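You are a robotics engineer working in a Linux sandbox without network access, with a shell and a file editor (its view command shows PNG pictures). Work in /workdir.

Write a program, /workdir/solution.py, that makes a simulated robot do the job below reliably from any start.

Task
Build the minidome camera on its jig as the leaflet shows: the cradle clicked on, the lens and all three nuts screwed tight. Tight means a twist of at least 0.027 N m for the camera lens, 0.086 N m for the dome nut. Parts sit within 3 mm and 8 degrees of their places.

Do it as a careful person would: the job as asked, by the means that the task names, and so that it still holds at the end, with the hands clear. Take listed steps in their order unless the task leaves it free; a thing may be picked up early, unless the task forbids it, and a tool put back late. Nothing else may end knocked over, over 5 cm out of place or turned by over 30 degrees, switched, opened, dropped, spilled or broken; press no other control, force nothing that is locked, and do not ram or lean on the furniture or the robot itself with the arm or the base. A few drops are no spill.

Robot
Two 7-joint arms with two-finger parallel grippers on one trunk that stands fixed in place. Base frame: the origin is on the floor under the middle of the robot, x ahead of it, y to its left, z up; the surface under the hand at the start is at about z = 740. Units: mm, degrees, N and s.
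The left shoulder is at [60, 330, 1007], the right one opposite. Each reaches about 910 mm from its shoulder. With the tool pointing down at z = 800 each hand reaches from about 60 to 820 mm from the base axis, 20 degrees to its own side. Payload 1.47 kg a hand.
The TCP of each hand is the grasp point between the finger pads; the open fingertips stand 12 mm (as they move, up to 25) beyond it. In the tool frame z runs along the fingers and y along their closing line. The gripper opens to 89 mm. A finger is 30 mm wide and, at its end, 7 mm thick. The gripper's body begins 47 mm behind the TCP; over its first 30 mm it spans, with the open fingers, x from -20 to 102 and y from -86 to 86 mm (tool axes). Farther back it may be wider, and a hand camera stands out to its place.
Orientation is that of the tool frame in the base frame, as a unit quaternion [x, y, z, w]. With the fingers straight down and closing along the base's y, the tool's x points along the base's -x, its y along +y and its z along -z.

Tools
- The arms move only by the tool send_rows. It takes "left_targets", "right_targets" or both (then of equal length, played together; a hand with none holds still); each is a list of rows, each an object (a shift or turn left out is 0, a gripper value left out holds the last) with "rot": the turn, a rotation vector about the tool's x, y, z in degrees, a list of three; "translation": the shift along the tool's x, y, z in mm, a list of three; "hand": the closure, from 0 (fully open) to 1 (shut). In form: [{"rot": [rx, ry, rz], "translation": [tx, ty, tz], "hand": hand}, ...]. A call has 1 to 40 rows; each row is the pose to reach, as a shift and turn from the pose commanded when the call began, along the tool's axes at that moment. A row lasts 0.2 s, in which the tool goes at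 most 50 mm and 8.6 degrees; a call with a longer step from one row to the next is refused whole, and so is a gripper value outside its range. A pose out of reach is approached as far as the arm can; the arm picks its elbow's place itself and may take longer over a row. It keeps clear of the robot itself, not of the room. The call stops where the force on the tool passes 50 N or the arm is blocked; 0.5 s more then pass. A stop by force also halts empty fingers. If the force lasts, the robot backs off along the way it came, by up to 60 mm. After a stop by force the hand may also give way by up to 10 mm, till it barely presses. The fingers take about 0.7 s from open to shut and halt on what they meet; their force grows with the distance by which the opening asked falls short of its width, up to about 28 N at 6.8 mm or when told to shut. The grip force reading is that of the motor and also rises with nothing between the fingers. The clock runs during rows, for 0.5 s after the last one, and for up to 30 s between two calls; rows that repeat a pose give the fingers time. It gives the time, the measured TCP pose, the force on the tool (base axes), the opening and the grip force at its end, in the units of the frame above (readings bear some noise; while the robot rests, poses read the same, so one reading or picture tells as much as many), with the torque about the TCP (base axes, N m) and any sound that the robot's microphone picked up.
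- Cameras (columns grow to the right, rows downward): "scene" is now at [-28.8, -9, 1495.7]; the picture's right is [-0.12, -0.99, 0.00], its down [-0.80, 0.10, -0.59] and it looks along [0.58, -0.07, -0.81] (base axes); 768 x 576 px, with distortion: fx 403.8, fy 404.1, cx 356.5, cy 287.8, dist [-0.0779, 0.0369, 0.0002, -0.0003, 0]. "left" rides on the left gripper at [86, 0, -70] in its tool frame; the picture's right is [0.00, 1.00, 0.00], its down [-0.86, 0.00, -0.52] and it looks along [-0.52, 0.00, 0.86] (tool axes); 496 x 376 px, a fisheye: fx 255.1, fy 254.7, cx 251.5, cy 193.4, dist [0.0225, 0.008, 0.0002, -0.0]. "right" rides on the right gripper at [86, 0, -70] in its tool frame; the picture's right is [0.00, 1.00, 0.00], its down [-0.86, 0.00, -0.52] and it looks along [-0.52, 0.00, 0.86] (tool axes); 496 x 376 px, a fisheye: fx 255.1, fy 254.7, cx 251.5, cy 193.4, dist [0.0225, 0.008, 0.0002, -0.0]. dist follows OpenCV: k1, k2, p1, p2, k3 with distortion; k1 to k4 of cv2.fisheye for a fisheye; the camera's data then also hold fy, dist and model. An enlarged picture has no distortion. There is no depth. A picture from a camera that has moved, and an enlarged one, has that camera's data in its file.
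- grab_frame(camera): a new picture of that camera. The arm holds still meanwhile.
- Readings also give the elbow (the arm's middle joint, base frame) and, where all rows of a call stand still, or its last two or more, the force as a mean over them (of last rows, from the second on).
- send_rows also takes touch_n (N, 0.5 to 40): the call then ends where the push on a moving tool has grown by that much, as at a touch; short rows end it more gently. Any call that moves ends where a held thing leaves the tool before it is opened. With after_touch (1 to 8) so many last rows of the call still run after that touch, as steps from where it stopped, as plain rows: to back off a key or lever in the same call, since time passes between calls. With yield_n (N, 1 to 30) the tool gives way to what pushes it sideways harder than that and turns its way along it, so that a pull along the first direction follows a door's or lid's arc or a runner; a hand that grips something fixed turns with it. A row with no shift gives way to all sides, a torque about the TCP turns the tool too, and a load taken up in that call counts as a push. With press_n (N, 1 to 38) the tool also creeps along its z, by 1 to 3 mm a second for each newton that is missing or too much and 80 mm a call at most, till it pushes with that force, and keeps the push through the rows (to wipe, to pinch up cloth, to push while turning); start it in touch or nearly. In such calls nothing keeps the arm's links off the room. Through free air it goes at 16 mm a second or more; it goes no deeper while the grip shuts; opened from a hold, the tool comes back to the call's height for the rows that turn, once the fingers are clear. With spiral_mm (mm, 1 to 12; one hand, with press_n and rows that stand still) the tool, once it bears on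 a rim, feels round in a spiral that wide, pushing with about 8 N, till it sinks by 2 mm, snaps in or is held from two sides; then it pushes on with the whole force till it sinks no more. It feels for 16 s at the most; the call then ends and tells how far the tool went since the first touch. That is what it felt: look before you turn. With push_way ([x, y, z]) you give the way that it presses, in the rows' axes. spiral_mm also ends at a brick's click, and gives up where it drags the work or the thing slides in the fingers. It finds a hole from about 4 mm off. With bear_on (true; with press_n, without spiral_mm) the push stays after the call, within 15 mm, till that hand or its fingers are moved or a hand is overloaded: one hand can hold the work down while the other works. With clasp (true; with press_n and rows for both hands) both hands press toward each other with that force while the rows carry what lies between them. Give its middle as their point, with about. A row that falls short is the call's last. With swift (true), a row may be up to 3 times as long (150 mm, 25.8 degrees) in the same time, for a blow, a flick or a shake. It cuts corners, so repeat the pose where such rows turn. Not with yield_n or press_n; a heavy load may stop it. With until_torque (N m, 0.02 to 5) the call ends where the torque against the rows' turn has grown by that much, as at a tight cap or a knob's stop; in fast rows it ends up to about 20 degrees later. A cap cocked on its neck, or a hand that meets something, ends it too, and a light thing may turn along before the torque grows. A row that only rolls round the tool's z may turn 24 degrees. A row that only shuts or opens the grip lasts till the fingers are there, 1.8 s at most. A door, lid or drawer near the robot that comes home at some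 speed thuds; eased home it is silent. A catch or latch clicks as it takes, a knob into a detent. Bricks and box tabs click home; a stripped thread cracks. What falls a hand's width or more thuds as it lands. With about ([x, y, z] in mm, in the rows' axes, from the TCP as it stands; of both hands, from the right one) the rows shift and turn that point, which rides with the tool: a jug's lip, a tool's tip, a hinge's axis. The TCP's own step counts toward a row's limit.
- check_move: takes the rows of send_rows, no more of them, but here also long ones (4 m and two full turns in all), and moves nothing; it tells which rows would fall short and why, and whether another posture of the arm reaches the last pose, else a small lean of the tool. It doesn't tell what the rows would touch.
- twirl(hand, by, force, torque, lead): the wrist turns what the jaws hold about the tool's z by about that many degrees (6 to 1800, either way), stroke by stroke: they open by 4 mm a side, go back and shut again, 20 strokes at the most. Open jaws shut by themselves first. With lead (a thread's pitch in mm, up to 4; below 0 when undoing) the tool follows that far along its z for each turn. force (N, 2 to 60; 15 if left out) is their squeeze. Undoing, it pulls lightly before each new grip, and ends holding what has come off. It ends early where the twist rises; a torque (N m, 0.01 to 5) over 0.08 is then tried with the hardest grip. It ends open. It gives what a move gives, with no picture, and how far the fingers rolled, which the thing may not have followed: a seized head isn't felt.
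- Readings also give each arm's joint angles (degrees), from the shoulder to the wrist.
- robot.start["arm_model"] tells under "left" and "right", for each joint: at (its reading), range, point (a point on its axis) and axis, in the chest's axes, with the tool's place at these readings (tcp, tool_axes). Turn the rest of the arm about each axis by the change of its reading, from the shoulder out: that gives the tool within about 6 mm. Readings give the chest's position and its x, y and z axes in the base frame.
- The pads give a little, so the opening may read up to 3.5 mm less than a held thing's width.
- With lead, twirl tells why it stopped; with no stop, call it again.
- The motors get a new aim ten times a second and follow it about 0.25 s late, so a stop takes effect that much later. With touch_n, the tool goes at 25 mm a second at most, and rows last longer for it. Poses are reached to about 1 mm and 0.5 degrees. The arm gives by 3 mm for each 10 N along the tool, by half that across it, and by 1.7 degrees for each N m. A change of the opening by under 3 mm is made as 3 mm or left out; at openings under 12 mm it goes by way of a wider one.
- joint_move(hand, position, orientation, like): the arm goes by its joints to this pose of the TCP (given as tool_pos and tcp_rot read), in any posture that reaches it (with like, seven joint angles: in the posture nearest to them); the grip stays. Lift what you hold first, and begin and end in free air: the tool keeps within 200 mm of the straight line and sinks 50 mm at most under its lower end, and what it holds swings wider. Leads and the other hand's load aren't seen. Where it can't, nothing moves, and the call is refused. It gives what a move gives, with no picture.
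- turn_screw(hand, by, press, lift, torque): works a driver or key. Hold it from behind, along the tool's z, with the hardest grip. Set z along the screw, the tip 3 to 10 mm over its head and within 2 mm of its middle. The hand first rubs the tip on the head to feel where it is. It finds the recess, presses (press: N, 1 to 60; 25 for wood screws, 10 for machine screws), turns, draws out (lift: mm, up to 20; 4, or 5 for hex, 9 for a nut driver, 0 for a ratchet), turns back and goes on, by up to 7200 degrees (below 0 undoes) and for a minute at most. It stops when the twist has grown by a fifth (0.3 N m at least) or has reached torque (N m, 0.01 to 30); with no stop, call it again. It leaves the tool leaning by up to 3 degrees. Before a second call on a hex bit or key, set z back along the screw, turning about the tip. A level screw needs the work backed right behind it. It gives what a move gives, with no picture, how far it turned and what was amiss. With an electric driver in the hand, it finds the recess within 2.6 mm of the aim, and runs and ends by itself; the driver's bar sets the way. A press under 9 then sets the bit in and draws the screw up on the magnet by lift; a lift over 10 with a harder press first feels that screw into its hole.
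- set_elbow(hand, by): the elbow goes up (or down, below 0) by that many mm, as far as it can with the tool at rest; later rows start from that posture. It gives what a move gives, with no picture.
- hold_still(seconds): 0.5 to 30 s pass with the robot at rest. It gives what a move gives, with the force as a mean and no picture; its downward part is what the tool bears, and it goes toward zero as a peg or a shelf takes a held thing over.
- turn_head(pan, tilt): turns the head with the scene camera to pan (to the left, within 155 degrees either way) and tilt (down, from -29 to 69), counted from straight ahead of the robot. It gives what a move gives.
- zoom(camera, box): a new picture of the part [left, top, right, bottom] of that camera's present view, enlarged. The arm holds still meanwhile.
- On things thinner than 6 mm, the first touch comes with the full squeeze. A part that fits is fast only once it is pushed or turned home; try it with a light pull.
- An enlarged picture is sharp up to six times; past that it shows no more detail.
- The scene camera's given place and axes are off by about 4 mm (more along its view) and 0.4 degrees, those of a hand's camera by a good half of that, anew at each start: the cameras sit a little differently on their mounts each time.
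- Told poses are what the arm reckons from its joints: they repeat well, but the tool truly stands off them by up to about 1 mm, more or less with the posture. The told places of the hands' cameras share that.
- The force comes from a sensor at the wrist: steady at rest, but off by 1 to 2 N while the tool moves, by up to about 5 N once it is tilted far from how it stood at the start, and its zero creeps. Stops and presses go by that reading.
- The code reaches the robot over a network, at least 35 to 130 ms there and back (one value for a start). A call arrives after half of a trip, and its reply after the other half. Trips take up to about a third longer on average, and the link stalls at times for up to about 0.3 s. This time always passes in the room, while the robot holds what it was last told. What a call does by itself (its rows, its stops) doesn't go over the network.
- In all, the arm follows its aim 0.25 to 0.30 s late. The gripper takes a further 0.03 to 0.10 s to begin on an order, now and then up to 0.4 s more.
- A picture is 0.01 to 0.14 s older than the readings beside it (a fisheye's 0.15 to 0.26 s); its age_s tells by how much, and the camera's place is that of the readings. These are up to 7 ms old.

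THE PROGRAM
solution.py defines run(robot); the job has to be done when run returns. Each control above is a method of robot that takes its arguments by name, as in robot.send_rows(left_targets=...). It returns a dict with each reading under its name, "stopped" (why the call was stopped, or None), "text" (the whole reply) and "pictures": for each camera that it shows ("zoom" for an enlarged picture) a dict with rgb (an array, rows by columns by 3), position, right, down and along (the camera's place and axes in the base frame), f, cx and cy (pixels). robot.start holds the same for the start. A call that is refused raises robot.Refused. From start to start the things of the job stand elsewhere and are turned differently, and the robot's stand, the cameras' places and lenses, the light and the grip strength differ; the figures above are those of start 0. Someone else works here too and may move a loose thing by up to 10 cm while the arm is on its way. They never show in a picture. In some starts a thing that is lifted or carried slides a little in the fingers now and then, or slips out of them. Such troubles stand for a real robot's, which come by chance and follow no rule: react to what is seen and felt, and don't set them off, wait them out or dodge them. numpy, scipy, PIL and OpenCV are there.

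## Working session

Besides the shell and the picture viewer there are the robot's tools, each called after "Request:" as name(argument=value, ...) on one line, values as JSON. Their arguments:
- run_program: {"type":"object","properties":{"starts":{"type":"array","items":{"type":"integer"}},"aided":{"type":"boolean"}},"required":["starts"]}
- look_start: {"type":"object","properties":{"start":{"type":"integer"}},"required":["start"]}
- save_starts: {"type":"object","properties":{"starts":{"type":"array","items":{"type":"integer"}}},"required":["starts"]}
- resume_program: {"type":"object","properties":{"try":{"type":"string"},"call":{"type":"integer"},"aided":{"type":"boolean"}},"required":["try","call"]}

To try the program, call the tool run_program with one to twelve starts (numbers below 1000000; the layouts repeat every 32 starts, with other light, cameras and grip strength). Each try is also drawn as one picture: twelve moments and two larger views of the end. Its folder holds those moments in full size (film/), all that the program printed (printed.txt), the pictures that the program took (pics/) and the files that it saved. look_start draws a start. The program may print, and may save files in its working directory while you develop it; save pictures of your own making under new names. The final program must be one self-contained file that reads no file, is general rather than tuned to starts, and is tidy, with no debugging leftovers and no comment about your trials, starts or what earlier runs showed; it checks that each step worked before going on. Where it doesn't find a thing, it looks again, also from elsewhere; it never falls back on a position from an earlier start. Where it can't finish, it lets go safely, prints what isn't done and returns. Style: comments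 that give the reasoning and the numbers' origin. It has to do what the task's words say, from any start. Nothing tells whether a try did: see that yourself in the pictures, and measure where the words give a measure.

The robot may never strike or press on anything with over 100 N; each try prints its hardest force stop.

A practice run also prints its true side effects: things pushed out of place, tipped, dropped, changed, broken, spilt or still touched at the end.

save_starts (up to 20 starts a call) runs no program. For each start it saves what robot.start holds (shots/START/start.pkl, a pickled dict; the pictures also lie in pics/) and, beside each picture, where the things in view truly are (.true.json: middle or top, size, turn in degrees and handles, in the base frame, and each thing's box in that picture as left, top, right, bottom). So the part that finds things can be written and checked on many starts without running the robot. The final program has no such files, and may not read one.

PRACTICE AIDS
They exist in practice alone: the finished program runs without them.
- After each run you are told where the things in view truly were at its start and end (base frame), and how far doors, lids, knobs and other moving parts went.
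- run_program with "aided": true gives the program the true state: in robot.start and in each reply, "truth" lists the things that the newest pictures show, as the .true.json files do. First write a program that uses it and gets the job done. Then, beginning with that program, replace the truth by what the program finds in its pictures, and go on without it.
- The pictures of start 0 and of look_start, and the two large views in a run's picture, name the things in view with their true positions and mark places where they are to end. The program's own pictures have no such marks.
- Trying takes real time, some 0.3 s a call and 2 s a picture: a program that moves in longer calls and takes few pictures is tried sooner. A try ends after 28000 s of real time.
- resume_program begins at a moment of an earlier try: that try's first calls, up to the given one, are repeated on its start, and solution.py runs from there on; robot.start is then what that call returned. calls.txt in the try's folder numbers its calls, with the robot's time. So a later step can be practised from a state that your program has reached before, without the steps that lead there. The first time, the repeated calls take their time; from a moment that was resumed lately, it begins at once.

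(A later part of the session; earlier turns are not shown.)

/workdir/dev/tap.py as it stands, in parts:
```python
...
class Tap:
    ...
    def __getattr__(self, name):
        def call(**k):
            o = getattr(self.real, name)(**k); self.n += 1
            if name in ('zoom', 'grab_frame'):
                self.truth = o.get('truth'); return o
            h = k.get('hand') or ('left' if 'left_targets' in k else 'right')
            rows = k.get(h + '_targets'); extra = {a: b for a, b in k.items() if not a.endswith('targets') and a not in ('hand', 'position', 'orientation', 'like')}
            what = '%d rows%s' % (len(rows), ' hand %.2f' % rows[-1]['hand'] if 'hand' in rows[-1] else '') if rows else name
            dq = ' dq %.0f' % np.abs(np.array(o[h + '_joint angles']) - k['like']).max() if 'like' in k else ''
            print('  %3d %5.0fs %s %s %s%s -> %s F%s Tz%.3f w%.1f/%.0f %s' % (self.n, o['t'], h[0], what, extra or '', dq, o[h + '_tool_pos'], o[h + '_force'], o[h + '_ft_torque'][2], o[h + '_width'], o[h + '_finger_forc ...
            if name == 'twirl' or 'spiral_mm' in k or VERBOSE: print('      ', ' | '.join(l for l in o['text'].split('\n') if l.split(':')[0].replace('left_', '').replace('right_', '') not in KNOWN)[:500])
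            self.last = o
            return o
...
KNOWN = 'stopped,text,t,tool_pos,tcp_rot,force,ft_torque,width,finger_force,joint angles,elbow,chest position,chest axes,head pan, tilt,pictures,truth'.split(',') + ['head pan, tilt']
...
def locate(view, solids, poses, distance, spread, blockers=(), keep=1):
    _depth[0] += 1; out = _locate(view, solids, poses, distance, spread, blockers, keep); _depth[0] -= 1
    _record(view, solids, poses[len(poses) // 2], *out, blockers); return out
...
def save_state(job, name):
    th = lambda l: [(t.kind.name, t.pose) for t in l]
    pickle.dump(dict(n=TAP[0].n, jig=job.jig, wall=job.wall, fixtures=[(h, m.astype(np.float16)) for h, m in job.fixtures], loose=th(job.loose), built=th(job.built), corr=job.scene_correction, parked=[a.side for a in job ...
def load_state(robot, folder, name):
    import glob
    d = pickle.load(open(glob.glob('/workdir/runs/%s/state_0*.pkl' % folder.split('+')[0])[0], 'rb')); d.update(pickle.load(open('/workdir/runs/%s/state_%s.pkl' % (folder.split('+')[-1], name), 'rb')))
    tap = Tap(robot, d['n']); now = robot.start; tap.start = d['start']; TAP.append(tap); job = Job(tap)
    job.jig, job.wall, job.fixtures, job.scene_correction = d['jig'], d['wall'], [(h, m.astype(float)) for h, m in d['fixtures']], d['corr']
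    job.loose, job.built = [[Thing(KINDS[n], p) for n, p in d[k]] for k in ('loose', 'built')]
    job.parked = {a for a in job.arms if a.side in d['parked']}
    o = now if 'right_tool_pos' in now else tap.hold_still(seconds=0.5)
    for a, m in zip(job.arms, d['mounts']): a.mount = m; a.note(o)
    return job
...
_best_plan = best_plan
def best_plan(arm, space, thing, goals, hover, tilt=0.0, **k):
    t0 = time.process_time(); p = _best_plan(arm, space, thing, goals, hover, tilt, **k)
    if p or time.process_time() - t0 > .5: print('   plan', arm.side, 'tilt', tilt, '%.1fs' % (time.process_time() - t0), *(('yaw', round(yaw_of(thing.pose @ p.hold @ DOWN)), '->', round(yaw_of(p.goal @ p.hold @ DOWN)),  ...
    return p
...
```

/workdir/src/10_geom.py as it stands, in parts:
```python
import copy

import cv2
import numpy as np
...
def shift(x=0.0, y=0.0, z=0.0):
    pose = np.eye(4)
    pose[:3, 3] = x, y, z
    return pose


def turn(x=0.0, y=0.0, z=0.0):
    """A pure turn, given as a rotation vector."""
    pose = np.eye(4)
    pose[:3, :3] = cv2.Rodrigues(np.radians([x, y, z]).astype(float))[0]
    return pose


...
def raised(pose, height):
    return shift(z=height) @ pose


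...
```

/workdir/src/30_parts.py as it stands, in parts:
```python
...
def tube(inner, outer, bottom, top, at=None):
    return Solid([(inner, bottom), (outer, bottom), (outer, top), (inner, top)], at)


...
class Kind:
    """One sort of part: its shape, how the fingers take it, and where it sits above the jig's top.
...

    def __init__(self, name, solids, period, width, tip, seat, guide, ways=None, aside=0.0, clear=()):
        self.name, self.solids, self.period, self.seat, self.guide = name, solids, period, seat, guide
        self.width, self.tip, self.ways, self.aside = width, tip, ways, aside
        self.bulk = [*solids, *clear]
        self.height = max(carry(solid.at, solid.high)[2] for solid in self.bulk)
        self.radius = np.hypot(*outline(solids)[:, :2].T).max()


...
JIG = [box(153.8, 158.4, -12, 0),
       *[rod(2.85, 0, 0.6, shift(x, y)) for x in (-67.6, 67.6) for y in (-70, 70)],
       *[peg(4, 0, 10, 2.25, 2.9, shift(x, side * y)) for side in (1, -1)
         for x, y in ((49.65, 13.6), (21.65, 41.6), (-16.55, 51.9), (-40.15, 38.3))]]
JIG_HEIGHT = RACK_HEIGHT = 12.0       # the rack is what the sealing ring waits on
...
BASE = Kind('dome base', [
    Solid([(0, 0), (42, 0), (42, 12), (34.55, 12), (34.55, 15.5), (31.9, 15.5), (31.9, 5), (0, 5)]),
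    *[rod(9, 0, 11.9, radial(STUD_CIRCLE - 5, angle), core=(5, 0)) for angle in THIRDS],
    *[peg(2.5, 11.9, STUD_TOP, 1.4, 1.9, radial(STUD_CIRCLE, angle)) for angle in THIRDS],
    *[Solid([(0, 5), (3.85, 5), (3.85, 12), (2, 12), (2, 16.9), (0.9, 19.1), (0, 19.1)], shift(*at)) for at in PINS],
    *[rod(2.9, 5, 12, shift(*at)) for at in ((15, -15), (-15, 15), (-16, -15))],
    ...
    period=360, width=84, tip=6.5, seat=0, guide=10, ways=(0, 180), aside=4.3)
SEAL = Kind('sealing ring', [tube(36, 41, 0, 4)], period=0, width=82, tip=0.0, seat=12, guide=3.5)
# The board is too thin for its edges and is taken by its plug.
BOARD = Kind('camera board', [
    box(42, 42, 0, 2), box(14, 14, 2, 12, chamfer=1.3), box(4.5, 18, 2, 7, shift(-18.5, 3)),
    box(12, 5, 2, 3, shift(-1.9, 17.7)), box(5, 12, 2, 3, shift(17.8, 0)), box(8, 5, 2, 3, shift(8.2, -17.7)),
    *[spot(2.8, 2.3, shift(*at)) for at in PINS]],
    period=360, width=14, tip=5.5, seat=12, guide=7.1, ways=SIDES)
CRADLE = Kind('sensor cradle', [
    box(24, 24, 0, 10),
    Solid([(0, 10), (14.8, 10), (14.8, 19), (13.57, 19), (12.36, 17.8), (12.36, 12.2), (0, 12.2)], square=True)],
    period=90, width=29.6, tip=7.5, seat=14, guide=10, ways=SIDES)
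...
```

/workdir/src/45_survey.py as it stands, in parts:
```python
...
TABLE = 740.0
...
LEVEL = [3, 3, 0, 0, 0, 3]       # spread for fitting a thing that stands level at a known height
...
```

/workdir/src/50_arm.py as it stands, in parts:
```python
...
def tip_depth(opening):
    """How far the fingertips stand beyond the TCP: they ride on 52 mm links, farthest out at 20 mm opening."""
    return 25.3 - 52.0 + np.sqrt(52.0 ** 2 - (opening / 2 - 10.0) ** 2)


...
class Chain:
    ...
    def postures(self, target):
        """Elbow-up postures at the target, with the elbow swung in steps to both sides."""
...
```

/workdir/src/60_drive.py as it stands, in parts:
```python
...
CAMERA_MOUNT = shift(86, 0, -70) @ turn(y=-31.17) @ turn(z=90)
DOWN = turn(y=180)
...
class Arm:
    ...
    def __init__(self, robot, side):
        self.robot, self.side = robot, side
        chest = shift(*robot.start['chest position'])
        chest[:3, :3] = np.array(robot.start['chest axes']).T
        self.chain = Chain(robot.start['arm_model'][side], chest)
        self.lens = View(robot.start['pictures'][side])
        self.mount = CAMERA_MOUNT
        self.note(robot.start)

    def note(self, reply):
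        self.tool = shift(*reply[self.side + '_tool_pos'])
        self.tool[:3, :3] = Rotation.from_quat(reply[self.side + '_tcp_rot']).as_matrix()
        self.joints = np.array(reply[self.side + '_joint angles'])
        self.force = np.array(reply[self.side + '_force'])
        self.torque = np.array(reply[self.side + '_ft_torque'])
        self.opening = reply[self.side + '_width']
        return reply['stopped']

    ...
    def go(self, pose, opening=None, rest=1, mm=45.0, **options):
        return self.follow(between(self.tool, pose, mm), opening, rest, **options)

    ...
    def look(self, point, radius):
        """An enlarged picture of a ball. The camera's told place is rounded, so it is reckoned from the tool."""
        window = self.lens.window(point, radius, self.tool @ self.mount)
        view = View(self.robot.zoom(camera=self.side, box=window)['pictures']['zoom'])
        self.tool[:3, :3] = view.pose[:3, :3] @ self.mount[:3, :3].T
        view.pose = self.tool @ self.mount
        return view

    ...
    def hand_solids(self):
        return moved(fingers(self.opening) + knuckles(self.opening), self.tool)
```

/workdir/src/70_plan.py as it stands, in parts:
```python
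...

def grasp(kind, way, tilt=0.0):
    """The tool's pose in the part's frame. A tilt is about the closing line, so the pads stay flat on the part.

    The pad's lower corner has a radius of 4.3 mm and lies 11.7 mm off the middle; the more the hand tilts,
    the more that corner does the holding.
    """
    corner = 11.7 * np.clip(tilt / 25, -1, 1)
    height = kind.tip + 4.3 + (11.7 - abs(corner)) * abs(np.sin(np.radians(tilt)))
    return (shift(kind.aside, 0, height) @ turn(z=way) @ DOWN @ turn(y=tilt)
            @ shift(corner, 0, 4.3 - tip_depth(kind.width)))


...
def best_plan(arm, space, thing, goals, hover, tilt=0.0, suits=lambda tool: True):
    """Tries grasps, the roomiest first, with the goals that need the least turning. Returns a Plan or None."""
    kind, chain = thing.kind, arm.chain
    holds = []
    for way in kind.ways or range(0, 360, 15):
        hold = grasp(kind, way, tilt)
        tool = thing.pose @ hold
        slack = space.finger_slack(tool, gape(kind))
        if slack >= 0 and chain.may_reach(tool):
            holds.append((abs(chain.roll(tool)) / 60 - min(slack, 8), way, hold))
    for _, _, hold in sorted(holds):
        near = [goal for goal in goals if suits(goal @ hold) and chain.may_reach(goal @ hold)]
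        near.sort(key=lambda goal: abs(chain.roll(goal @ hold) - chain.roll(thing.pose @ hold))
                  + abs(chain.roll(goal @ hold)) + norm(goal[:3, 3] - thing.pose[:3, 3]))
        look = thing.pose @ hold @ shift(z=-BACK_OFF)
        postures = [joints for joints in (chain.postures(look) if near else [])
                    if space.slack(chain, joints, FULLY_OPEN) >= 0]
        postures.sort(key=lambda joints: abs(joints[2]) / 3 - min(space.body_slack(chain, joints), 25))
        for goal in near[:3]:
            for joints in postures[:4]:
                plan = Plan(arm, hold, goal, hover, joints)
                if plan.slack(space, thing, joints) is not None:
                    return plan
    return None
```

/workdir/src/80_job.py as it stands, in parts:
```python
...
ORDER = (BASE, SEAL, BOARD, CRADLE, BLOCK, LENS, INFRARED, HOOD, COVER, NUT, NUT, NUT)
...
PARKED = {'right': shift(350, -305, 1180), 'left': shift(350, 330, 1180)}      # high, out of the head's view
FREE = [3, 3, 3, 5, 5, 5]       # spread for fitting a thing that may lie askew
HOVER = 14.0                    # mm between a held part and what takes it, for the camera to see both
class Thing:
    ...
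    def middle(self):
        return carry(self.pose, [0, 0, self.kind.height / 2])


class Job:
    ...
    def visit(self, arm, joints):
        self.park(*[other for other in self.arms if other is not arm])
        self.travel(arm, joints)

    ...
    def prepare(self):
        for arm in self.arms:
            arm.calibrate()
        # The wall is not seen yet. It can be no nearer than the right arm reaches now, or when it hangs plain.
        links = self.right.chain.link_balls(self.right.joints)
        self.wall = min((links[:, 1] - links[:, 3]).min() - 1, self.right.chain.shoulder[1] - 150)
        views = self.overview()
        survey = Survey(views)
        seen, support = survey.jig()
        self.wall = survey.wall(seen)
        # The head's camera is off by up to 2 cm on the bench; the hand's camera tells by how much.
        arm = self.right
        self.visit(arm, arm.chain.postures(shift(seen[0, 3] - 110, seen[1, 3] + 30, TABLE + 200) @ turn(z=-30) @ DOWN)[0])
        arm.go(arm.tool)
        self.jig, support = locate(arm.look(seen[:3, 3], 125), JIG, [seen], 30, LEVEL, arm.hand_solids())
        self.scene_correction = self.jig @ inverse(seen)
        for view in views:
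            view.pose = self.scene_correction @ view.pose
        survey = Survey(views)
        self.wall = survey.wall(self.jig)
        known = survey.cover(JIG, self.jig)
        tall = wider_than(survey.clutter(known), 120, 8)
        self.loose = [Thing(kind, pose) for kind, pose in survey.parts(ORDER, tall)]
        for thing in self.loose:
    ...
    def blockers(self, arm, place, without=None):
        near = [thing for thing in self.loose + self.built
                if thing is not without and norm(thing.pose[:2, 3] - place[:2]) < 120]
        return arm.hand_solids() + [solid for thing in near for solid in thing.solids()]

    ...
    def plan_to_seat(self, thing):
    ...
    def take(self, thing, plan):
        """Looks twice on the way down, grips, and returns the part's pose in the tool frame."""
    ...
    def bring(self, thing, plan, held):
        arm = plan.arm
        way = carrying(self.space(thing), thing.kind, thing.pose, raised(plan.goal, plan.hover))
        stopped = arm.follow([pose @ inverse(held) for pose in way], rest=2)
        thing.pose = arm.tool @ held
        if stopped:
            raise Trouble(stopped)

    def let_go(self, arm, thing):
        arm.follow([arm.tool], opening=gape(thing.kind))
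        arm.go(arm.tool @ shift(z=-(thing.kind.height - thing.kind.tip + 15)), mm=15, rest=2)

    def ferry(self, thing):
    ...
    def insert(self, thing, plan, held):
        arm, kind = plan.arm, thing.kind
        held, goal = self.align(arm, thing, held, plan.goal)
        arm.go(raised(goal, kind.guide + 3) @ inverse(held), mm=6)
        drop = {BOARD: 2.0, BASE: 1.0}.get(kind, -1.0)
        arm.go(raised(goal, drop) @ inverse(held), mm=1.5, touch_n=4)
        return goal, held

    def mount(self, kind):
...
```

```bash
cd /workdir && python3 dev/mos.py pics/a.png 4 s=380 runs/008_start9/{s84,s80,s76,s70,s60,s88,up}.jpg 2>&1 | tail -2; cat dev/mos.py
```

```text
import sys, cv2, numpy as np
# usage: mos.py out cols [rot] files...
out, cols = sys.argv[1], int(sys.argv[2]); fs = sys.argv[3:]
rot = False; size = None
while fs[0] in ('rot',) or fs[0].startswith('s='):
    if fs[0] == 'rot': rot = True
    else: size = int(fs[0][2:])
    fs = fs[1:]
ims = []
for f in fs:
    im = cv2.imread(f)
    if rot: im = im[::-1, ::-1].copy()
    if size: k = size / max(im.shape[:2]); im = cv2.resize(im, None, fx=k, fy=k, interpolation=cv2.INTER_AREA if k < 1 else cv2.INTER_CUBIC)
    cv2.putText(im, f.split('/')[-1][:-4], (3, 14), 0, .5, (0, 255, 255), 1)
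    ims.append(im)
H = max(i.shape[0] for i in ims); W = max(i.shape[1] for i in ims)
M = np.zeros((H * ((len(ims) + cols - 1) // cols), W * cols, 3), np.uint8)
for k, im in enumerate(ims): M[k // cols * H:k // cols * H + im.shape[0], k % cols * W:k % cols * W + im.shape[1]] = im
cv2.imwrite(out, M)
```

View /workdir/pics/a.png

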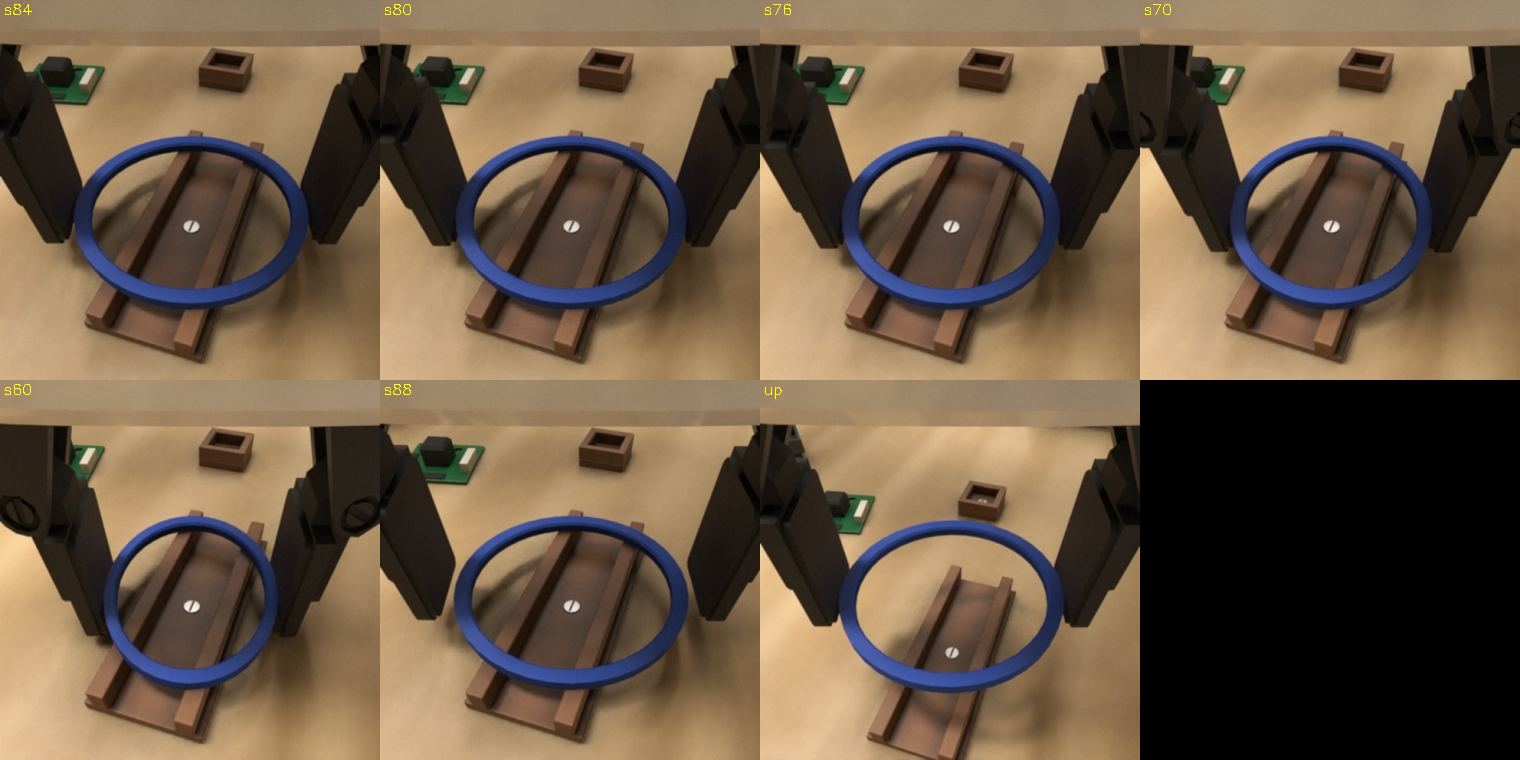

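View /workdir/runs/008_start9/film.png

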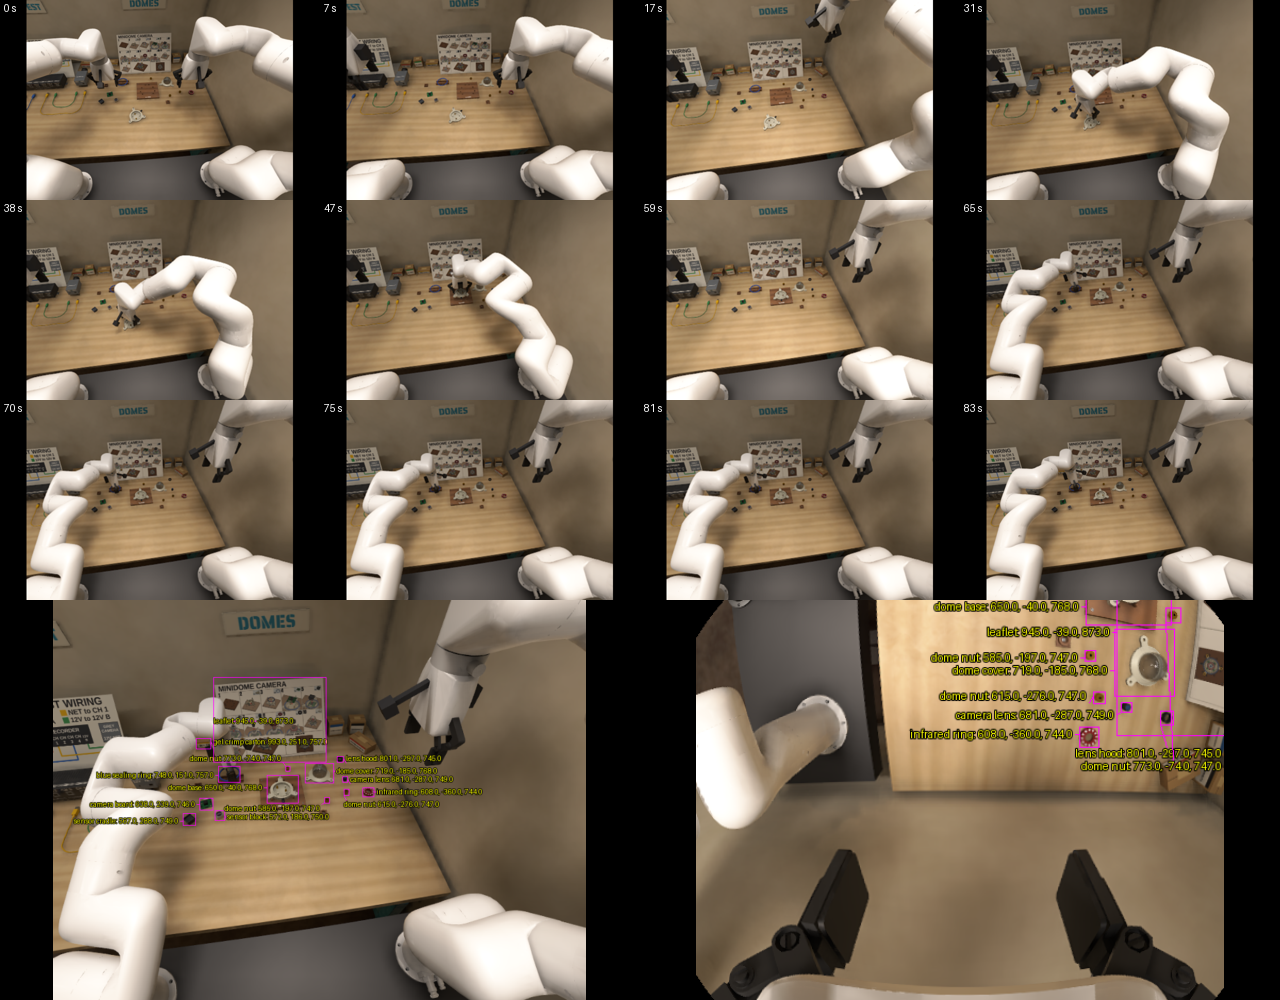

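```bash
cd /workdir
python3 - <<'EOF'
import re
def sub(path, a, b, n=1):
    s = open(path).read(); assert s.count(a) >= 1, (path, a); open(path, 'w').write(s.replace(a, b) if n == 0 else s.replace(a, b, n))
sub('src/30_parts.py', "ways=None, aside=0.0, clear=()):", "ways=None, aside=0.0, across=(0.0,), clear=()):")
sub('src/30_parts.py', "self.width, self.tip, self.ways, self.aside = width, tip, ways, aside", "self.width, self.tip, self.ways, self.aside, self.across = width, tip, ways, aside, across")
sub('src/30_parts.py', "SEAL = Kind('sealing ring', [tube(36, 41, 0, 4)], period=0, width=82, tip=0.0, seat=12, guide=3.5)",
 "# The sealing ring squashes at 1 N and is pinched by its wall, 37 mm off its middle.\nSEAL = Kind('sealing ring', [tube(36, 41, 0, 4)], period=0, width=7.5, tip=0.4, seat=12, guide=3.5, across=(37, -37))")
sub('src/70_plan.py', "def grasp(kind, way, tilt=0.0):", "def grasp(kind, way, across=0.0, tilt=0.0):")
sub('src/70_plan.py', "@ shift(corner, 0, 4.3 - tip_depth(kind.width)))", "@ shift(corner, across, 4.3 - tip_depth(kind.width)))")
sub('src/70_plan.py', """    for way in kind.ways or range(0, 360, 15):
        hold = grasp(kind, way, tilt)""", """    for way, across in itertools.product(kind.ways or range(0, 360, 15), kind.across):
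        hold = grasp(kind, way, across, tilt)""")
sub('src/70_plan.py', "min(slack, 8), way, hold))", "min(slack, 8), len(holds), hold))")
sub('src/10_geom.py', "import copy\n", "import copy\nimport itertools\n")
sub('src/60_drive.py', "        self.mount = CAMERA_MOUNT\n", "        self.mount = CAMERA_MOUNT\n        self.level = 0.0       # how much higher the tool truly is than the arm reckons\n")
sub('src/60_drive.py', "self.tool = shift(*reply[self.side + '_tool_pos'])", "self.tool = raised(shift(*reply[self.side + '_tool_pos']), self.level)")
sub('src/80_job.py', """        arm = self.right
        self.visit(arm, arm.chain.postures(shift(seen[0, 3] - 110, seen[1, 3] + 30, TABLE + 200) @ turn(z=-30) @ DOWN)[0])
        arm.go(arm.tool)
        self.jig, support = locate(arm.look(seen[:3, 3], 125), JIG, [seen], 30, LEVEL, arm.hand_solids())
""", """        for arm in (self.left, self.right):
            over = shift(seen[0, 3] - 110, seen[1, 3] + 30, TABLE + 200) @ turn(z=-30 if arm is self.right else 30) @ DOWN
            self.visit(arm, arm.chain.postures(over)[0])
            arm.go(arm.tool)
            jig, support = locate(arm.look(seen[:3, 3], 125), JIG, [seen], 30, UPRIGHT, arm.hand_solids())
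            arm.level = TABLE + JIG_HEIGHT - jig[2, 3]
            arm.tool, self.jig = raised(arm.tool, arm.level), raised(jig, arm.level)
""")
sub('src/80_job.py', "FREE = [3, 3, 3, 5, 5, 5] ", "UPRIGHT = [3, 3, 3, 0, 0, 3]\nFREE = [3, 3, 3, 5, 5, 5] ")
sub('src/80_job.py', """        for arm in self.arms:
            plan = best_plan(arm, space, thing, goals, kind.guide + HOVER, suits=suits)
            if plan:
                return plan
""", """        for tilt in (0, 8, -8, 16, -16, 24, -24, 32, -32) if kind is SEAL else (0,):
            for arm in self.arms:
                plan = best_plan(arm, space, thing, goals, kind.guide + HOVER, tilt, suits)
                if plan:
                    return plan
""")
sub('src/80_job.py', "drop = {BOARD: 2.0, BASE: 1.0}.get(kind, -1.0)", "drop = {BOARD: 2.0, BASE: 1.0, SEAL: 2.0}.get(kind, -1.0)")
sub('dev/tap.py', "def best_plan(arm, space, thing, goals, hover, tilt=0.0, **k):", "def best_plan(arm, space, thing, goals, hover, tilt=0.0, *a, **k):")
sub('dev/tap.py', "hover, tilt, **k)\n", "hover, tilt, *a, **k)\n")
sub('dev/tap.py', "not a.startswith(('left_', 'right_'))", "not a.startswith(('left_', 'right_', 'left j', 'right j'))")
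sub('dev/tap.py', "if l.split(':')[0].replace('left_', '').replace('right_', '') not in KNOWN)", "if l.split(':')[0].replace('left_', '').replace('right_', '') not in KNOWN and 'joints allow' not in l)")
sub('dev/tap.py', "mounts=[a.mount for a in job.arms]", "mounts=[(a.mount, a.level) for a in job.arms]")
sub('dev/tap.py', "a.mount = m; a.note(o)", "a.mount, a.level = m; a.note(o)")
sub('dev/tap.py', "TAP.append(tap); job = Job(tap)", "TAP[:] = [tap]; job = Job(tap)")
EOF
cat > /tmp/tail.py <<'EOF'
KEEP = True
def _run(robot):
    job = Job(robot)
    job.prepare()
    for kind in ORDER[:3]:
        job.mount(kind)
    thing = next(thing for thing in job.loose if thing.kind is CRADLE)
    save_state(job, '3_cradle')
    plan = job.plan_to_seat(thing)
    if plan is None:
        job.ferry(thing); plan = job.plan_to_seat(thing)
    held = job.take(thing, plan); job.bring(thing, plan, held)
    goal, held = job.insert(thing, plan, held)
    arm = plan.arm
    for f in (4, 4, 4, 4, 4, 4, 4):
        print('above seat', (arm.tool @ held)[2, 3] - goal[2, 3])
        arm.go(raised(arm.tool, -1.5), rest=2)
        if arm.force[2] > 35: break
    job.let_go(arm, thing)
    view = arm.look(goal[:3, 3] + [0, 0, 10], 35)
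    locate(view, CRADLE.solids, [goal], 3, UPRIGHT, job.blockers(arm, goal[:3, 3], thing))
print = (lambda p: lambda *a, **k: p(*a, **k))(print)
EOF
sed -i '$d' /tmp/tail.py; python3 dev/build.py dev/tap.py /tmp/tail.py
```

```text
1395 lines
```

Request:
run_program(starts=[2,9])

```text
start 2: the program ran to its end; ended at 154 s after 106 calls; force stops 0; side effects: none; picture: runs/009_start2/film.png
truly, at the start (base frame, mm): dome base middle [613.0, 140.0, 756.0], turned -105.0 degrees; blue sealing ring middle [748.0, 151.0, 754.0], turned -90.0 degrees; camera board middle [649.0, 291.0, 746.0], turned -125.0 degrees; sensor block middle [410.0, -2.0, 750.0], turned 89.0 degrees; infrared ring middle [484.0, -208.0, 744.0], turned -78.0 degrees; lens hood middle [459.0, -21.0, 745.0], turned -96.0 degrees; dome cover middle [735.0, -265.0, 768.0], turned 50.0 degrees; sensor cradle middle [777.0, 10.0, 749.0], turned 45.0 degrees; camera lens middle [510.0, 138.0, 749.0], turned -172.0 degrees; dome nut middle [501.0, -130.0, 747.0], turned -13.0 degrees; dome nut middle [764.0, -47.0, 747.0], turned -26.0 degrees; dome nut middle [537.0, -248.0, 747.0], turned 145.0 degrees
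truly, at the end (base frame, mm): dome base middle [651.0, -39.0, 768.0], turned -90.0 degrees; blue sealing ring middle [649.0, -40.0, 766.0], turned -90.0 degrees; camera board middle [649.0, -38.0, 770.0], turned -90.0 degrees; sensor block middle [410.0, -2.0, 750.0], turned 89.0 degrees; infrared ring middle [484.0, -208.0, 744.0], turned -78.0 degrees; lens hood middle [459.0, -21.0, 745.0], turned -96.0 degrees; dome cover middle [735.0, -265.0, 768.0], turned 50.0 degrees; sensor cradle middle [649.0, -38.0, 777.0], turned 0.0 degrees; camera lens middle [510.0, 138.0, 749.0], turned -172.0 degrees; dome nut middle [501.0, -130.0, 747.0], turned -13.0 degrees; dome nut middle [764.0, -47.0, 747.0], turned -26.0 degrees; dome nut middle [537.0, -248.0, 747.0], turned 145.0 degrees; leaflet middle [945.0, -39.0, 873.0], turned -90.0 degrees; drying sachet carton middle [878.0, -414.0, 757.0], turned -152.0 degrees
 moved [-0.99 -0.73  0.   -0.09] | z free [0.15 0.13 0.42] 0.89
   88   130s r 4 rows  -> [619.9, -201.1, 790.7] F[0.4, -0.1, -0.3] Tz-0.010 w44.0/0 
      fit 89 cradle [ 620.13 -201.1   740.  ] yaw 45.6 lean 0.0 sup 0.70 | moved [-0.01 -0.11  0.   -0.03] | z free [0.32 0.24 0.43] 0.70
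   90   131s r 1 rows  -> [619.8, -201.1, 785.8] F[0.9, 0.1, -0.3] Tz-0.010 w44.0/0 
   91   133s r 5 rows {'touch_n': 6} -> [620.2, -201.1, 770.2] F[0.9, -0.1, -0.1] Tz0.000 w44.0/0 
   92   134s r 1 rows hand 0.76  -> [620.2, -201.1, 770.2] F[0.9, 0.1, 0.0] Tz0.000 w29.5/22 
   93   138s r 12 rows  -> [650.0, -39.0, 821.3] F[0.7, -0.4, -0.4] Tz-0.010 w29.5/21 
      fit 94 cradle [-0.1  -0.05 31.55] yaw 45.9 lean 0.1 sup 0.67 | moved [-0.08  0.06  0.    0.27] | z free [ 0.13  0.02 -0.12] 0.67
      fit 94 board [648.68 -38.94 764.  ] yaw -0.3 lean 0.0 sup 0.74 | moved [-0.73 -0.87  0.    0.9 ] | z free [-0.3   0.   -0.53] 0.74
   95   139s r 4 rows  -> [649.0, -38.4, 808.8] F[0.6, -0.1, -0.3] Tz-0.010 w29.5/21 
   96   142s r 11 rows {'touch_n': 4} -> [649.3, -39.0, 797.4] F[0.5, 0.2, 1.1] Tz-0.010 w29.5/21 stopped in row 10 (right hand): the force on the tool changed by as much as was asked; the commanded pose now  stopped in row 10 (right hand)=the force on the tool changed by as much as was asked; the commanded pose now lies on the row's line, as far along as the tool got
above seat 1.200023083028782
   97   143s r 3 rows  -> [649.2, -39.2, 797.4] F[0.3, 0.6, 2.9] Tz-0.010 w29.5/21 
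above seat 1.2000608249373954
   98   144s r 3 rows  -> [649.5, -39.1, 797.3] F[-1.1, -0.7, 4.5] Tz0.000 w29.5/22 
above seat 1.1000230830287592
   99   146s r 3 rows  -> [649.5, -39.1, 797.3] F[-1.5, 0.0, 5.9] Tz-0.010 w29.5/22 
above seat 1.1000608249373727
  100   147s r 3 rows  -> [649.5, -39.1, 797.3] F[-3.0, -0.8, 8.8] Tz0.000 w29.5/21 
above seat 1.1000605234956993
  101   148s r 3 rows  -> [649.6, -39.0, 797.2] F[-3.8, -1.3, 10.2] Tz0.010 w29.5/22 
above seat 1.0000605234957902
  102   150s r 3 rows  -> [649.7, -38.9, 797.2] F[-5.6, -2.0, 13.2] Tz0.020 w29.5/22 
above seat 1.0000605234957902
  103   151s r 3 rows  -> [649.6, -38.8, 797.1] F[-4.5, -2.1, 13.9] Tz0.030 w29.5/22 
  104   153s r 1 rows hand 0.51  -> [649.3, -38.9, 797.4] F[0.5, -0.1, 0.0] Tz-0.010 w44.0/0 
  105   154s r 4 rows  -> [649.2, -39.2, 813.2] F[0.7, -0.2, -0.2] Tz-0.010 w44.0/0 
      fit 106 cradle [649.63 -38.61 767.53] yaw -0.3 lean 0.0 sup 0.71 | moved [ 0.95  0.33  1.53 -0.07] | z free [ 0. -0.  0.] 0.71

start 9: the program ran to its end; ended at 142 s after 93 calls; force stops 0; side effects: none; picture: runs/009_start9/film.png
truly, at the start (base frame, mm): dome base middle [433.0, 50.0, 756.0], turned 47.0 degrees; blue sealing ring middle [748.0, 151.0, 754.0], turned -90.0 degrees; camera board middle [638.0, 239.0, 746.0], turned 103.0 degrees; sensor block middle [572.0, 186.0, 750.0], turned -63.0 degrees; infrared ring middle [608.0, -360.0, 744.0], turned -81.0 degrees; lens hood middle [801.0, -297.0, 745.0], turned -92.0 degrees; dome cover middle [719.0, -185.0, 768.0], turned 17.0 degrees; sensor cradle middle [567.0, 288.0, 749.0], turned 131.0 degrees; camera lens middle [681.0, -287.0, 749.0], turned -120.0 degrees; dome nut middle [615.0, -276.0, 747.0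], turned -51.0 degrees; dome nut middle [773.0, -74.0, 747.0], turned 107.0 degrees; dome nut middle [585.0, -197.0, 747.0], turned 45.0 degrees; yellow network plug middle [662.0, 426.0, 746.0], turned -90.0 degrees; green power plug middle [660.0, 491.0, 746.0], turned -90.0 degrees
truly, at the end (base frame, mm): dome base middle [651.0, -39.0, 768.0], turned -90.0 degrees; blue sealing ring middle [649.0, -41.0, 766.0], turned -93.0 degrees; camera board middle [649.0, -40.0, 770.0], turned -90.0 degrees; sensor block middle [572.0, 186.0, 750.0], turned -63.0 degrees; infrared ring middle [608.0, -360.0, 744.0], turned -81.0 degrees; lens hood middle [801.0, -297.0, 745.0], turned -92.0 degrees; dome cover middle [719.0, -185.0, 768.0], turned 17.0 degrees; sensor cradle middle [649.0, -40.0, 777.0], turned 88.0 degrees; camera lens middle [681.0, -287.0, 749.0], turned -120.0 degrees; dome nut middle [615.0, -276.0, 747.0], turned -51.0 degrees; dome nut middle [773.0, -74.0, 747.0], turned 107.0 degrees; dome nut middle [585.0, -197.0, 747.0], turned 45.0 degrees; leaflet middle [945.0, -39.0, 873.0], turned -90.0 degrees; dome screw carton middle [988.0, -314.0, 777.0], turned -87.0 degrees; drying sachet carton middle [878.0, -414.0, 757.0], turned -152.0 degrees
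 5.  14.  -0. 116.  -0.  50. -43.]
   72   115s l joint_move  dq 1 -> [566.0, 283.5, 872.5] F[0.0, 0.3, 0.5] Tz0.000 w28.0/0 
   73   116s l 1 rows hand 0.51  -> [566.0, 283.5, 872.3] F[0.0, 0.3, 0.4] Tz0.000 w43.1/0 
      fit 74 cradle [567.09 288.16 740.  ] yaw 41.1 lean 0.0 sup 0.88 | moved [ 1.19  4.57  0.   -0.39] | z free [-0.14  0.17 -0.46] 0.90
   75   117s l 4 rows  -> [566.5, 288.0, 791.9] F[0.0, -0.2, 0.2] Tz-0.010 w43.1/0 
      fit 76 cradle [567.16 287.99 740.  ] yaw 41.1 lean 0.0 sup 0.78 | moved [ 0.07 -0.17  0.    0.03] | z free [-0.19  0.25 -0.35] 0.80
   77   118s l 1 rows  -> [567.8, 288.0, 786.6] F[-0.1, -0.2, 0.4] Tz0.000 w43.1/0 
   78   120s l 5 rows {'touch_n': 6} -> [566.9, 288.3, 772.3] F[0.0, 0.1, 0.3] Tz0.000 w43.1/0 
   79   122s l 1 rows hand 0.76  -> [567.2, 288.3, 772.8] F[-0.1, 0.0, 0.4] Tz0.010 w29.7/28 
   80   125s l 15 rows  -> [650.7, -39.5, 821.9] F[0.0, 0.2, 0.2] Tz0.000 w29.7/28 
      fit 81 cradle [ 0.04  0.12 33.16] yaw -48.5 lean 0.2 sup 0.60 | moved [-0.26 -0.15  0.    0.44] | z free [-0.13 -0.01  0.12] 0.61
      fit 81 board [649.31 -39.91 764.  ] yaw -2.1 lean 0.0 sup 0.71 | moved [ 0.1  -0.14  0.   -1.25] | z free [-0.04  0.47 -0.85] 0.74
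   82   127s l 3 rows  -> [649.4, -39.6, 811.3] F[0.2, 0.1, 0.4] Tz0.000 w29.7/27 
   83   130s l 11 rows {'touch_n': 4} -> [649.6, -40.5, 799.8] F[-1.1, 0.5, 3.2] Tz0.010 w29.7/27 
above seat 1.0012580445343247
   84   131s l 3 rows  -> [649.7, -40.5, 799.8] F[-2.2, 1.2, 5.2] Tz0.020 w29.7/28 
above seat 1.0012572572181853
   85   132s l 3 rows  -> [649.7, -40.6, 799.7] F[-3.7, 2.1, 7.9] Tz0.040 w29.7/28 
above seat 0.9012572572182762
   86   134s l 3 rows  -> [649.7, -40.7, 799.7] F[-4.4, 2.7, 9.4] Tz0.040 w29.7/27 
above seat 0.9012572572182762
   87   135s l 3 rows  -> [649.8, -40.8, 799.7] F[-5.2, 3.1, 10.7] Tz0.050 w29.7/28 
above seat 0.9012572572182762
   88   136s l 3 rows  -> [649.8, -40.9, 799.6] F[-6.6, 4.1, 13.4] Tz0.060 w29.7/28 
above seat 0.8012572572182535
   89   137s l 3 rows  -> [649.9, -41.0, 799.6] F[-7.4, 4.6, 14.9] Tz0.080 w29.7/28 
above seat 0.8012564684777317
   90   139s l 3 rows  -> [649.8, -41.0, 799.6] F[-7.0, 4.8, 16.6] Tz0.080 w29.7/27 
   91   140s l 1 rows hand 0.51  -> [649.6, -40.9, 799.7] F[-0.1, 0.0, 0.2] Tz0.010 w44.0/0 
   92   142s l 4 rows  -> [649.0, -40.1, 814.2] F[0.0, 0.2, 0.3] Tz0.000 w44.0/0 
      fit 93 cradle [649.2  -40.3  766.84] yaw -1.8 lean 0.0 sup 0.80 | moved [-0.11 -0.39  0.84  0.25] | z free [-0. -0.  0.] 0.80
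```

```bash
cd /workdir && cut -c1-150 runs/009_start9/printed.txt | sed -n '6,88p'
```

```text
   15    20s l joint_move  dq 1 -> [538.3, -4.8, 940.1] F[0.0, 0.2, 0.5] Tz0.000 w88.8/0 
   16    21s l 2 rows  -> [538.3, -4.7, 940.1] F[-0.1, 0.1, 0.5] Tz0.000 w88.8/0 
      fit 17 jig [650.69 -39.36 751.64] yaw -0.2 lean 0.0 sup 0.89 | moved [ 2.15 -4.12 -0.36 -0.43] | z free [ 0.05 -0.01 -0.06] 0.88
   18    26s l joint_move  dq 1 -> [350.2, 330.2, 1180.2] F[0.6, 0.1, 0.0] Tz0.000 w88.8/0 
   19    28s r joint_move  dq 1 -> [554.9, -237.5, 1244.2] F[0.2, -0.3, -0.5] Tz0.020 w88.8/0 
   20    29s r joint_move  dq 0 -> [538.5, -5.7, 938.8] F[0.4, -0.4, -0.4] Tz0.000 w88.8/0 
   21    30s r 2 rows  -> [538.6, -4.8, 939.8] F[0.2, -0.3, 0.0] Tz0.000 w88.8/0 
      fit 22 jig [649.32 -40.87 750.27] yaw 0.1 lean 0.0 sup 0.83 | moved [ 0.78 -5.63 -1.73 -0.07] | z free [-0.03 -0.    0.02] 0.83
== 0_base after call 22 cpu 17
   plan right tilt 0 0.1s yaw -43 -> -180 goal [646.97 -40.87 752.  ] [ 45.  19.  -0. 111.  -0.  50. -92.]
   23    43s r joint_move  dq 2 -> [432.4, 48.6, 860.4] F[0.0, -0.5, 0.0] Tz0.000 w88.8/0 
   24    44s r 1 rows hand 0.00  -> [432.6, 48.6, 860.6] F[0.1, -0.4, 0.0] Tz0.000 w88.8/0 
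      fit 25 base [434.15  47.59 740.  ] yaw 137.0 lean 0.0 sup 0.82 | moved [-1.39  2.02  0.   -0.21] | z free [ 0.05 -0.05 -0.19] 0.82
   26    46s r 4 rows  -> [430.6, 50.6, 792.1] F[-0.2, -0.2, 0.1] Tz0.000 w88.8/0 
      fit 27 base [434.28  48.09 740.  ] yaw 137.0 lean 0.0 sup 0.83 | moved [ 0.12  0.51  0.   -0.  ] | z free [-0.02  0.02  0.05] 0.84
   28    47s r 1 rows  -> [431.0, 50.0, 787.6] F[0.2, -0.7, -0.3] Tz0.000 w88.8/0 
   29    50s r 9 rows {'touch_n': 6} -> [431.3, 51.7, 758.6] F[0.3, -0.6, 0.0] Tz0.010 w88.8/0 
   30    51s r 1 rows hand 0.14  -> [431.2, 51.6, 758.7] F[-0.4, -1.3, 2.1] Tz0.000 w84.0/28 
   31    56s r 23 rows  -> [652.0, -40.4, 793.9] F[0.3, -0.4, -1.8] Tz0.000 w84.0/27 
      fit 32 base [-4.77 -0.08 20.42] yaw -6.0 lean 0.4 sup 0.78 | moved [-0.12  0.48  0.    0.12] | z free [ 0.03  0.   -0.04] 0.78
      fit 32 jig [649.2  -39.87 752.  ] yaw -0.1 lean 0.0 sup 0.71 | moved [-0.12  1.    0.   -0.19] | z free [ 0.   -0.    0.03] 0.71
   33    58s r 3 rows  -> [651.5, -39.6, 783.3] F[0.4, -0.2, -2.1] Tz0.000 w84.0/28 
   34    61s r 9 rows {'touch_n': 4} -> [652.0, -40.2, 771.8] F[0.0, -0.3, -1.9] Tz0.010 w84.0/28 
   35    62s r 1 rows hand 0.00  -> [652.2, -40.0, 772.7] F[0.1, -0.4, -0.1] Tz0.000 w88.8/0 
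   36    64s r 5 rows  -> [652.1, -40.2, 812.3] F[0.2, -0.5, 0.1] Tz0.000 w88.8/0 
      fit 37 base [647.71 -40.1  752.  ] yaw -0.1 lean 0.0 sup 0.82 | moved [ 0.86 -0.23  0.   -0.05] | z free [ 0.03 -0.    0.05] 0.82
   38    65s r 2 rows  -> [652.1, -39.7, 863.6] F[0.4, -0.4, -0.2] Tz0.000 w88.8/0 
== 1_ring after call 38 cpu 19
   plan left tilt 0 0.1s yaw 120 -> 120 goal [647.71 -40.1  764.  ] [ 17.  50.  -0.  58.   0.  72. -43.]
   39    68s r joint_move  dq 1 -> [349.7, -305.4, 1179.7] F[0.1, -0.6, 0.0] Tz0.000 w88.8/0 
   40    71s l joint_move  dq 0 -> [713.9, 128.9, 877.0] F[0.0, 0.0, 0.7] Tz0.000 w88.8/0 
   41    73s l 1 rows hand 0.76  -> [713.7, 129.0, 876.9] F[0.0, 0.3, 0.6] Tz0.000 w21.6/0 
      fit 42 ring [747.7  150.39 752.  ] yaw 1.3 lean 0.0 sup 0.79 | moved [1.74 2.64 0.   1.38] | z free [ 0.15  0.42 -0.98] 0.87
   43    74s l 4 rows  -> [716.8, 131.5, 788.9] F[-0.1, -0.3, 0.3] Tz0.000 w21.6/0 
      fit 44 ring [748.27 150.53 752.  ] yaw 2.4 lean 0.0 sup 0.72 | moved [0.57 0.15 0.   1.17] | z free [-0.01  0.44 -0.86] 0.76
   45    76s l 1 rows  -> [716.6, 130.4, 783.9] F[0.0, 0.3, 0.3] Tz0.000 w21.6/0 
   46    77s l 3 rows {'touch_n': 6} -> [716.7, 130.6, 777.4] F[-0.7, 0.3, 2.8] Tz0.010 w21.6/0 
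   47    78s l 1 rows hand 1.00  -> [716.8, 130.9, 777.1] F[0.4, 0.4, 1.7] Tz0.010 w8.1/28 
   48    81s l 11 rows  -> [616.3, -58.6, 806.4] F[0.0, 0.2, 0.3] Tz0.000 w8.1/28 
      fit 49 ring [ -0.29 -36.23  25.41] yaw -87.6 lean 0.3 sup 0.65 | moved [-0.34  0.91  0.    0.  ] | z free [-0.11 -0.09  0.24] 0.65
      fit 49 base [648.19 -40.46 752.  ] yaw -0.0 lean 0.0 sup 0.81 | moved [ 0.47 -0.36  0.    0.08] | z free [ 0.01  0.39 -0.41] 0.83
   50    83s l 3 rows  -> [617.1, -58.4, 795.7] F[-0.1, 0.1, 0.4] Tz0.000 w8.1/29 
   51    84s l 5 rows {'touch_n': 4} -> [617.3, -59.0, 792.5] F[-0.3, 0.6, 2.6] Tz0.010 w8.1/28 
   52    85s l 1 rows hand 0.76  -> [617.2, -58.9, 791.4] F[0.1, 0.1, 0.2] Tz0.000 w22.1/0 
   53    87s l 4 rows  -> [617.3, -58.8, 809.6] F[0.1, -0.2, 0.4] Tz0.000 w22.1/0 
      fit 54 ring [648.72 -41.16 764.  ] yaw -0.0 lean 0.0 sup 0.67 | moved [ 0.53 -0.7   0.    0.  ] | z free [-0.05  0.2  -0.63] 0.73
   55    88s l 2 rows  -> [616.4, -58.9, 863.8] F[-0.1, -0.1, -0.2] Tz0.000 w22.1/0 
== 2_board after call 55 cpu 21
   plan left tilt 0 0.2s yaw 103 -> -90 goal [648.19 -40.46 764.  ] [  9.  27.  -0.  97.  -0.  56. -68.]
   56    90s l joint_move  dq 1 -> [635.8, 235.2, 870.5] F[-0.1, -0.6, 0.1] Tz0.000 w22.1/0 
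   57    91s l 1 rows hand 0.68  -> [635.8, 235.0, 870.5] F[-0.1, -0.4, 0.3] Tz0.000 w28.0/0 
      fit 58 board [637.73 238.94 740.  ] yaw -167.6 lean 0.0 sup 0.84 | moved [ 1.4   4.2   0.   -0.38] | z free [-0.1   0.36 -0.78] 0.90
   59    93s l 4 rows  -> [638.2, 239.1, 785.5] F[0.0, 0.2, 0.3] Tz0.000 w28.0/0 
      fit 60 board [638.64 238.98 740.  ] yaw -167.6 lean 0.0 sup 0.65 | moved [ 0.9   0.04  0.   -0.03] | z free [-0.26  0.64 -1.17] 0.88
   61    94s l 1 rows  -> [638.1, 238.8, 779.5] F[0.1, 0.3, 0.4] Tz0.000 w28.0/0 
   62    96s l 4 rows {'touch_n': 6} -> [639.8, 238.9, 772.0] F[-0.7, -0.8, 3.5] Tz-0.020 w28.0/0 
   63    97s l 1 rows hand 0.93  -> [639.3, 239.2, 771.9] F[0.2, 0.2, 3.2] Tz0.000 w14.0/20 
   64   103s l 27 rows  -> [647.8, -41.2, 815.2] F[0.2, 0.1, 0.2] Tz0.000 w14.0/20 
      fit 65 board [ 0.3   0.02 32.26] yaw -77.6 lean 0.3 sup 0.77 | moved [ 0.25 -0.86  0.   -0.04] | z free [-1.18  0.1   1.52] 0.79
      fit 65 base [649.08 -39.78 752.  ] yaw -0.5 lean 0.0 sup 0.79 | moved [ 0.9   0.69  0.   -0.51] | z free [-0.02 -0.11 -0.32] 0.81
   66   105s l 3 rows  -> [649.3, -39.2, 805.7] F[-0.1, 0.2, 0.1] Tz0.000 w14.0/20 
   67   107s l 7 rows {'touch_n': 4} -> [649.2, -39.8, 797.9] F[0.2, 0.2, 0.2] Tz0.000 w14.0/21 
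   68   108s l 1 rows hand 0.68  -> [649.3, -39.8, 798.0] F[0.3, 0.2, 0.3] Tz0.000 w28.0/0 
   69   109s l 4 rows  -> [649.2, -40.7, 819.6] F[-0.3, 0.1, 0.1] Tz-0.010 w28.0/0 
      fit 70 board [649.22 -39.77 764.  ] yaw -0.8 lean 0.0 sup 0.53 | moved [ 0.14  0.    0.   -0.27] | z free [ 0.03 -0.94 -1.66] 0.85
   71   111s l 2 rows  -> [649.4, -39.7, 864.0] F[-0.3, 0.1, 0.0] Tz0.000 w28.0/0 
   plan left tilt 0 0.1s yaw 131 -> 89 goal [649.22 -39.77 766.  ] [  5.  14.  -0. 116.  -0.  50. -43.]
   72   115s l joint_move  dq 1 -> [566.0, 283.5, 872.5] F[0.0, 0.3, 0.5] Tz0.000 w28.0/0 
   73   116s l 1 rows hand 0.51  -> [566.0, 283.5, 872.3] F[0.0, 0.3, 0.4] Tz0.000 w43.1/0 
      fit 74 cradle [567.09 288.16 740.  ] yaw 41.1 lean 0.0 sup 0.88 | moved [ 1.19  4.57  0.   -0.39] | z free [-0.14  0.17 -0.46] 0.90
   75   117s l 4 rows  -> [566.5, 288.0, 791.9] F[0.0, -0.2, 0.2] Tz-0.010 w43.1/0 
      fit 76 cradle [567.16 287.99 740.  ] yaw 41.1 lean 0.0 sup 0.78 | moved [ 0.07 -0.17  0.    0.03] | z free [-0.19  0.25 -0.35] 0.80
   77   118s l 1 rows  -> [567.8, 288.0, 786.6] F[-0.1, -0.2, 0.4] Tz0.000 w43.1/0 
   78   120s l 5 rows {'touch_n': 6} -> [566.9, 288.3, 772.3] F[0.0, 0.1, 0.3] Tz0.000 w43.1/0 
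   79   122s l 1 rows hand 0.76  -> [567.2, 288.3, 772.8] F[-0.1, 0.0, 0.4] Tz0.010 w29.7/28 
   80   125s l 15 rows  -> [650.7, -39.5, 821.9] F[0.0, 0.2, 0.2] Tz0.000 w29.7/28 
      fit 81 cradle [ 0.04  0.12 33.16] yaw -48.5 lean 0.2 sup 0.60 | moved [-0.26 -0.15  0.    0.44] | z free [-0.13 -0.01  0.12] 0.61
      fit 81 board [649.31 -39.91 764.  ] yaw -2.1 lean 0.0 sup 0.71 | moved [ 0.1  -0.14  0.   -1.25] | z free [-0.04  0.47 -0.85] 0.74
   82   127s l 3 rows  -> [649.4, -39.6, 811.3] F[0.2, 0.1, 0.4] Tz0.000 w29.7/27 
   83   130s l 11 rows {'touch_n': 4} -> [649.6, -40.5, 799.8] F[-1.1, 0.5, 3.2] Tz0.010 w29.7/27 
above seat 1.0012580445343247
   84   131s l 3 rows  -> [649.7, -40.5, 799.8] F[-2.2, 1.2, 5.2] Tz0.020 w29.7/28 
above seat 1.0012572572181853
```

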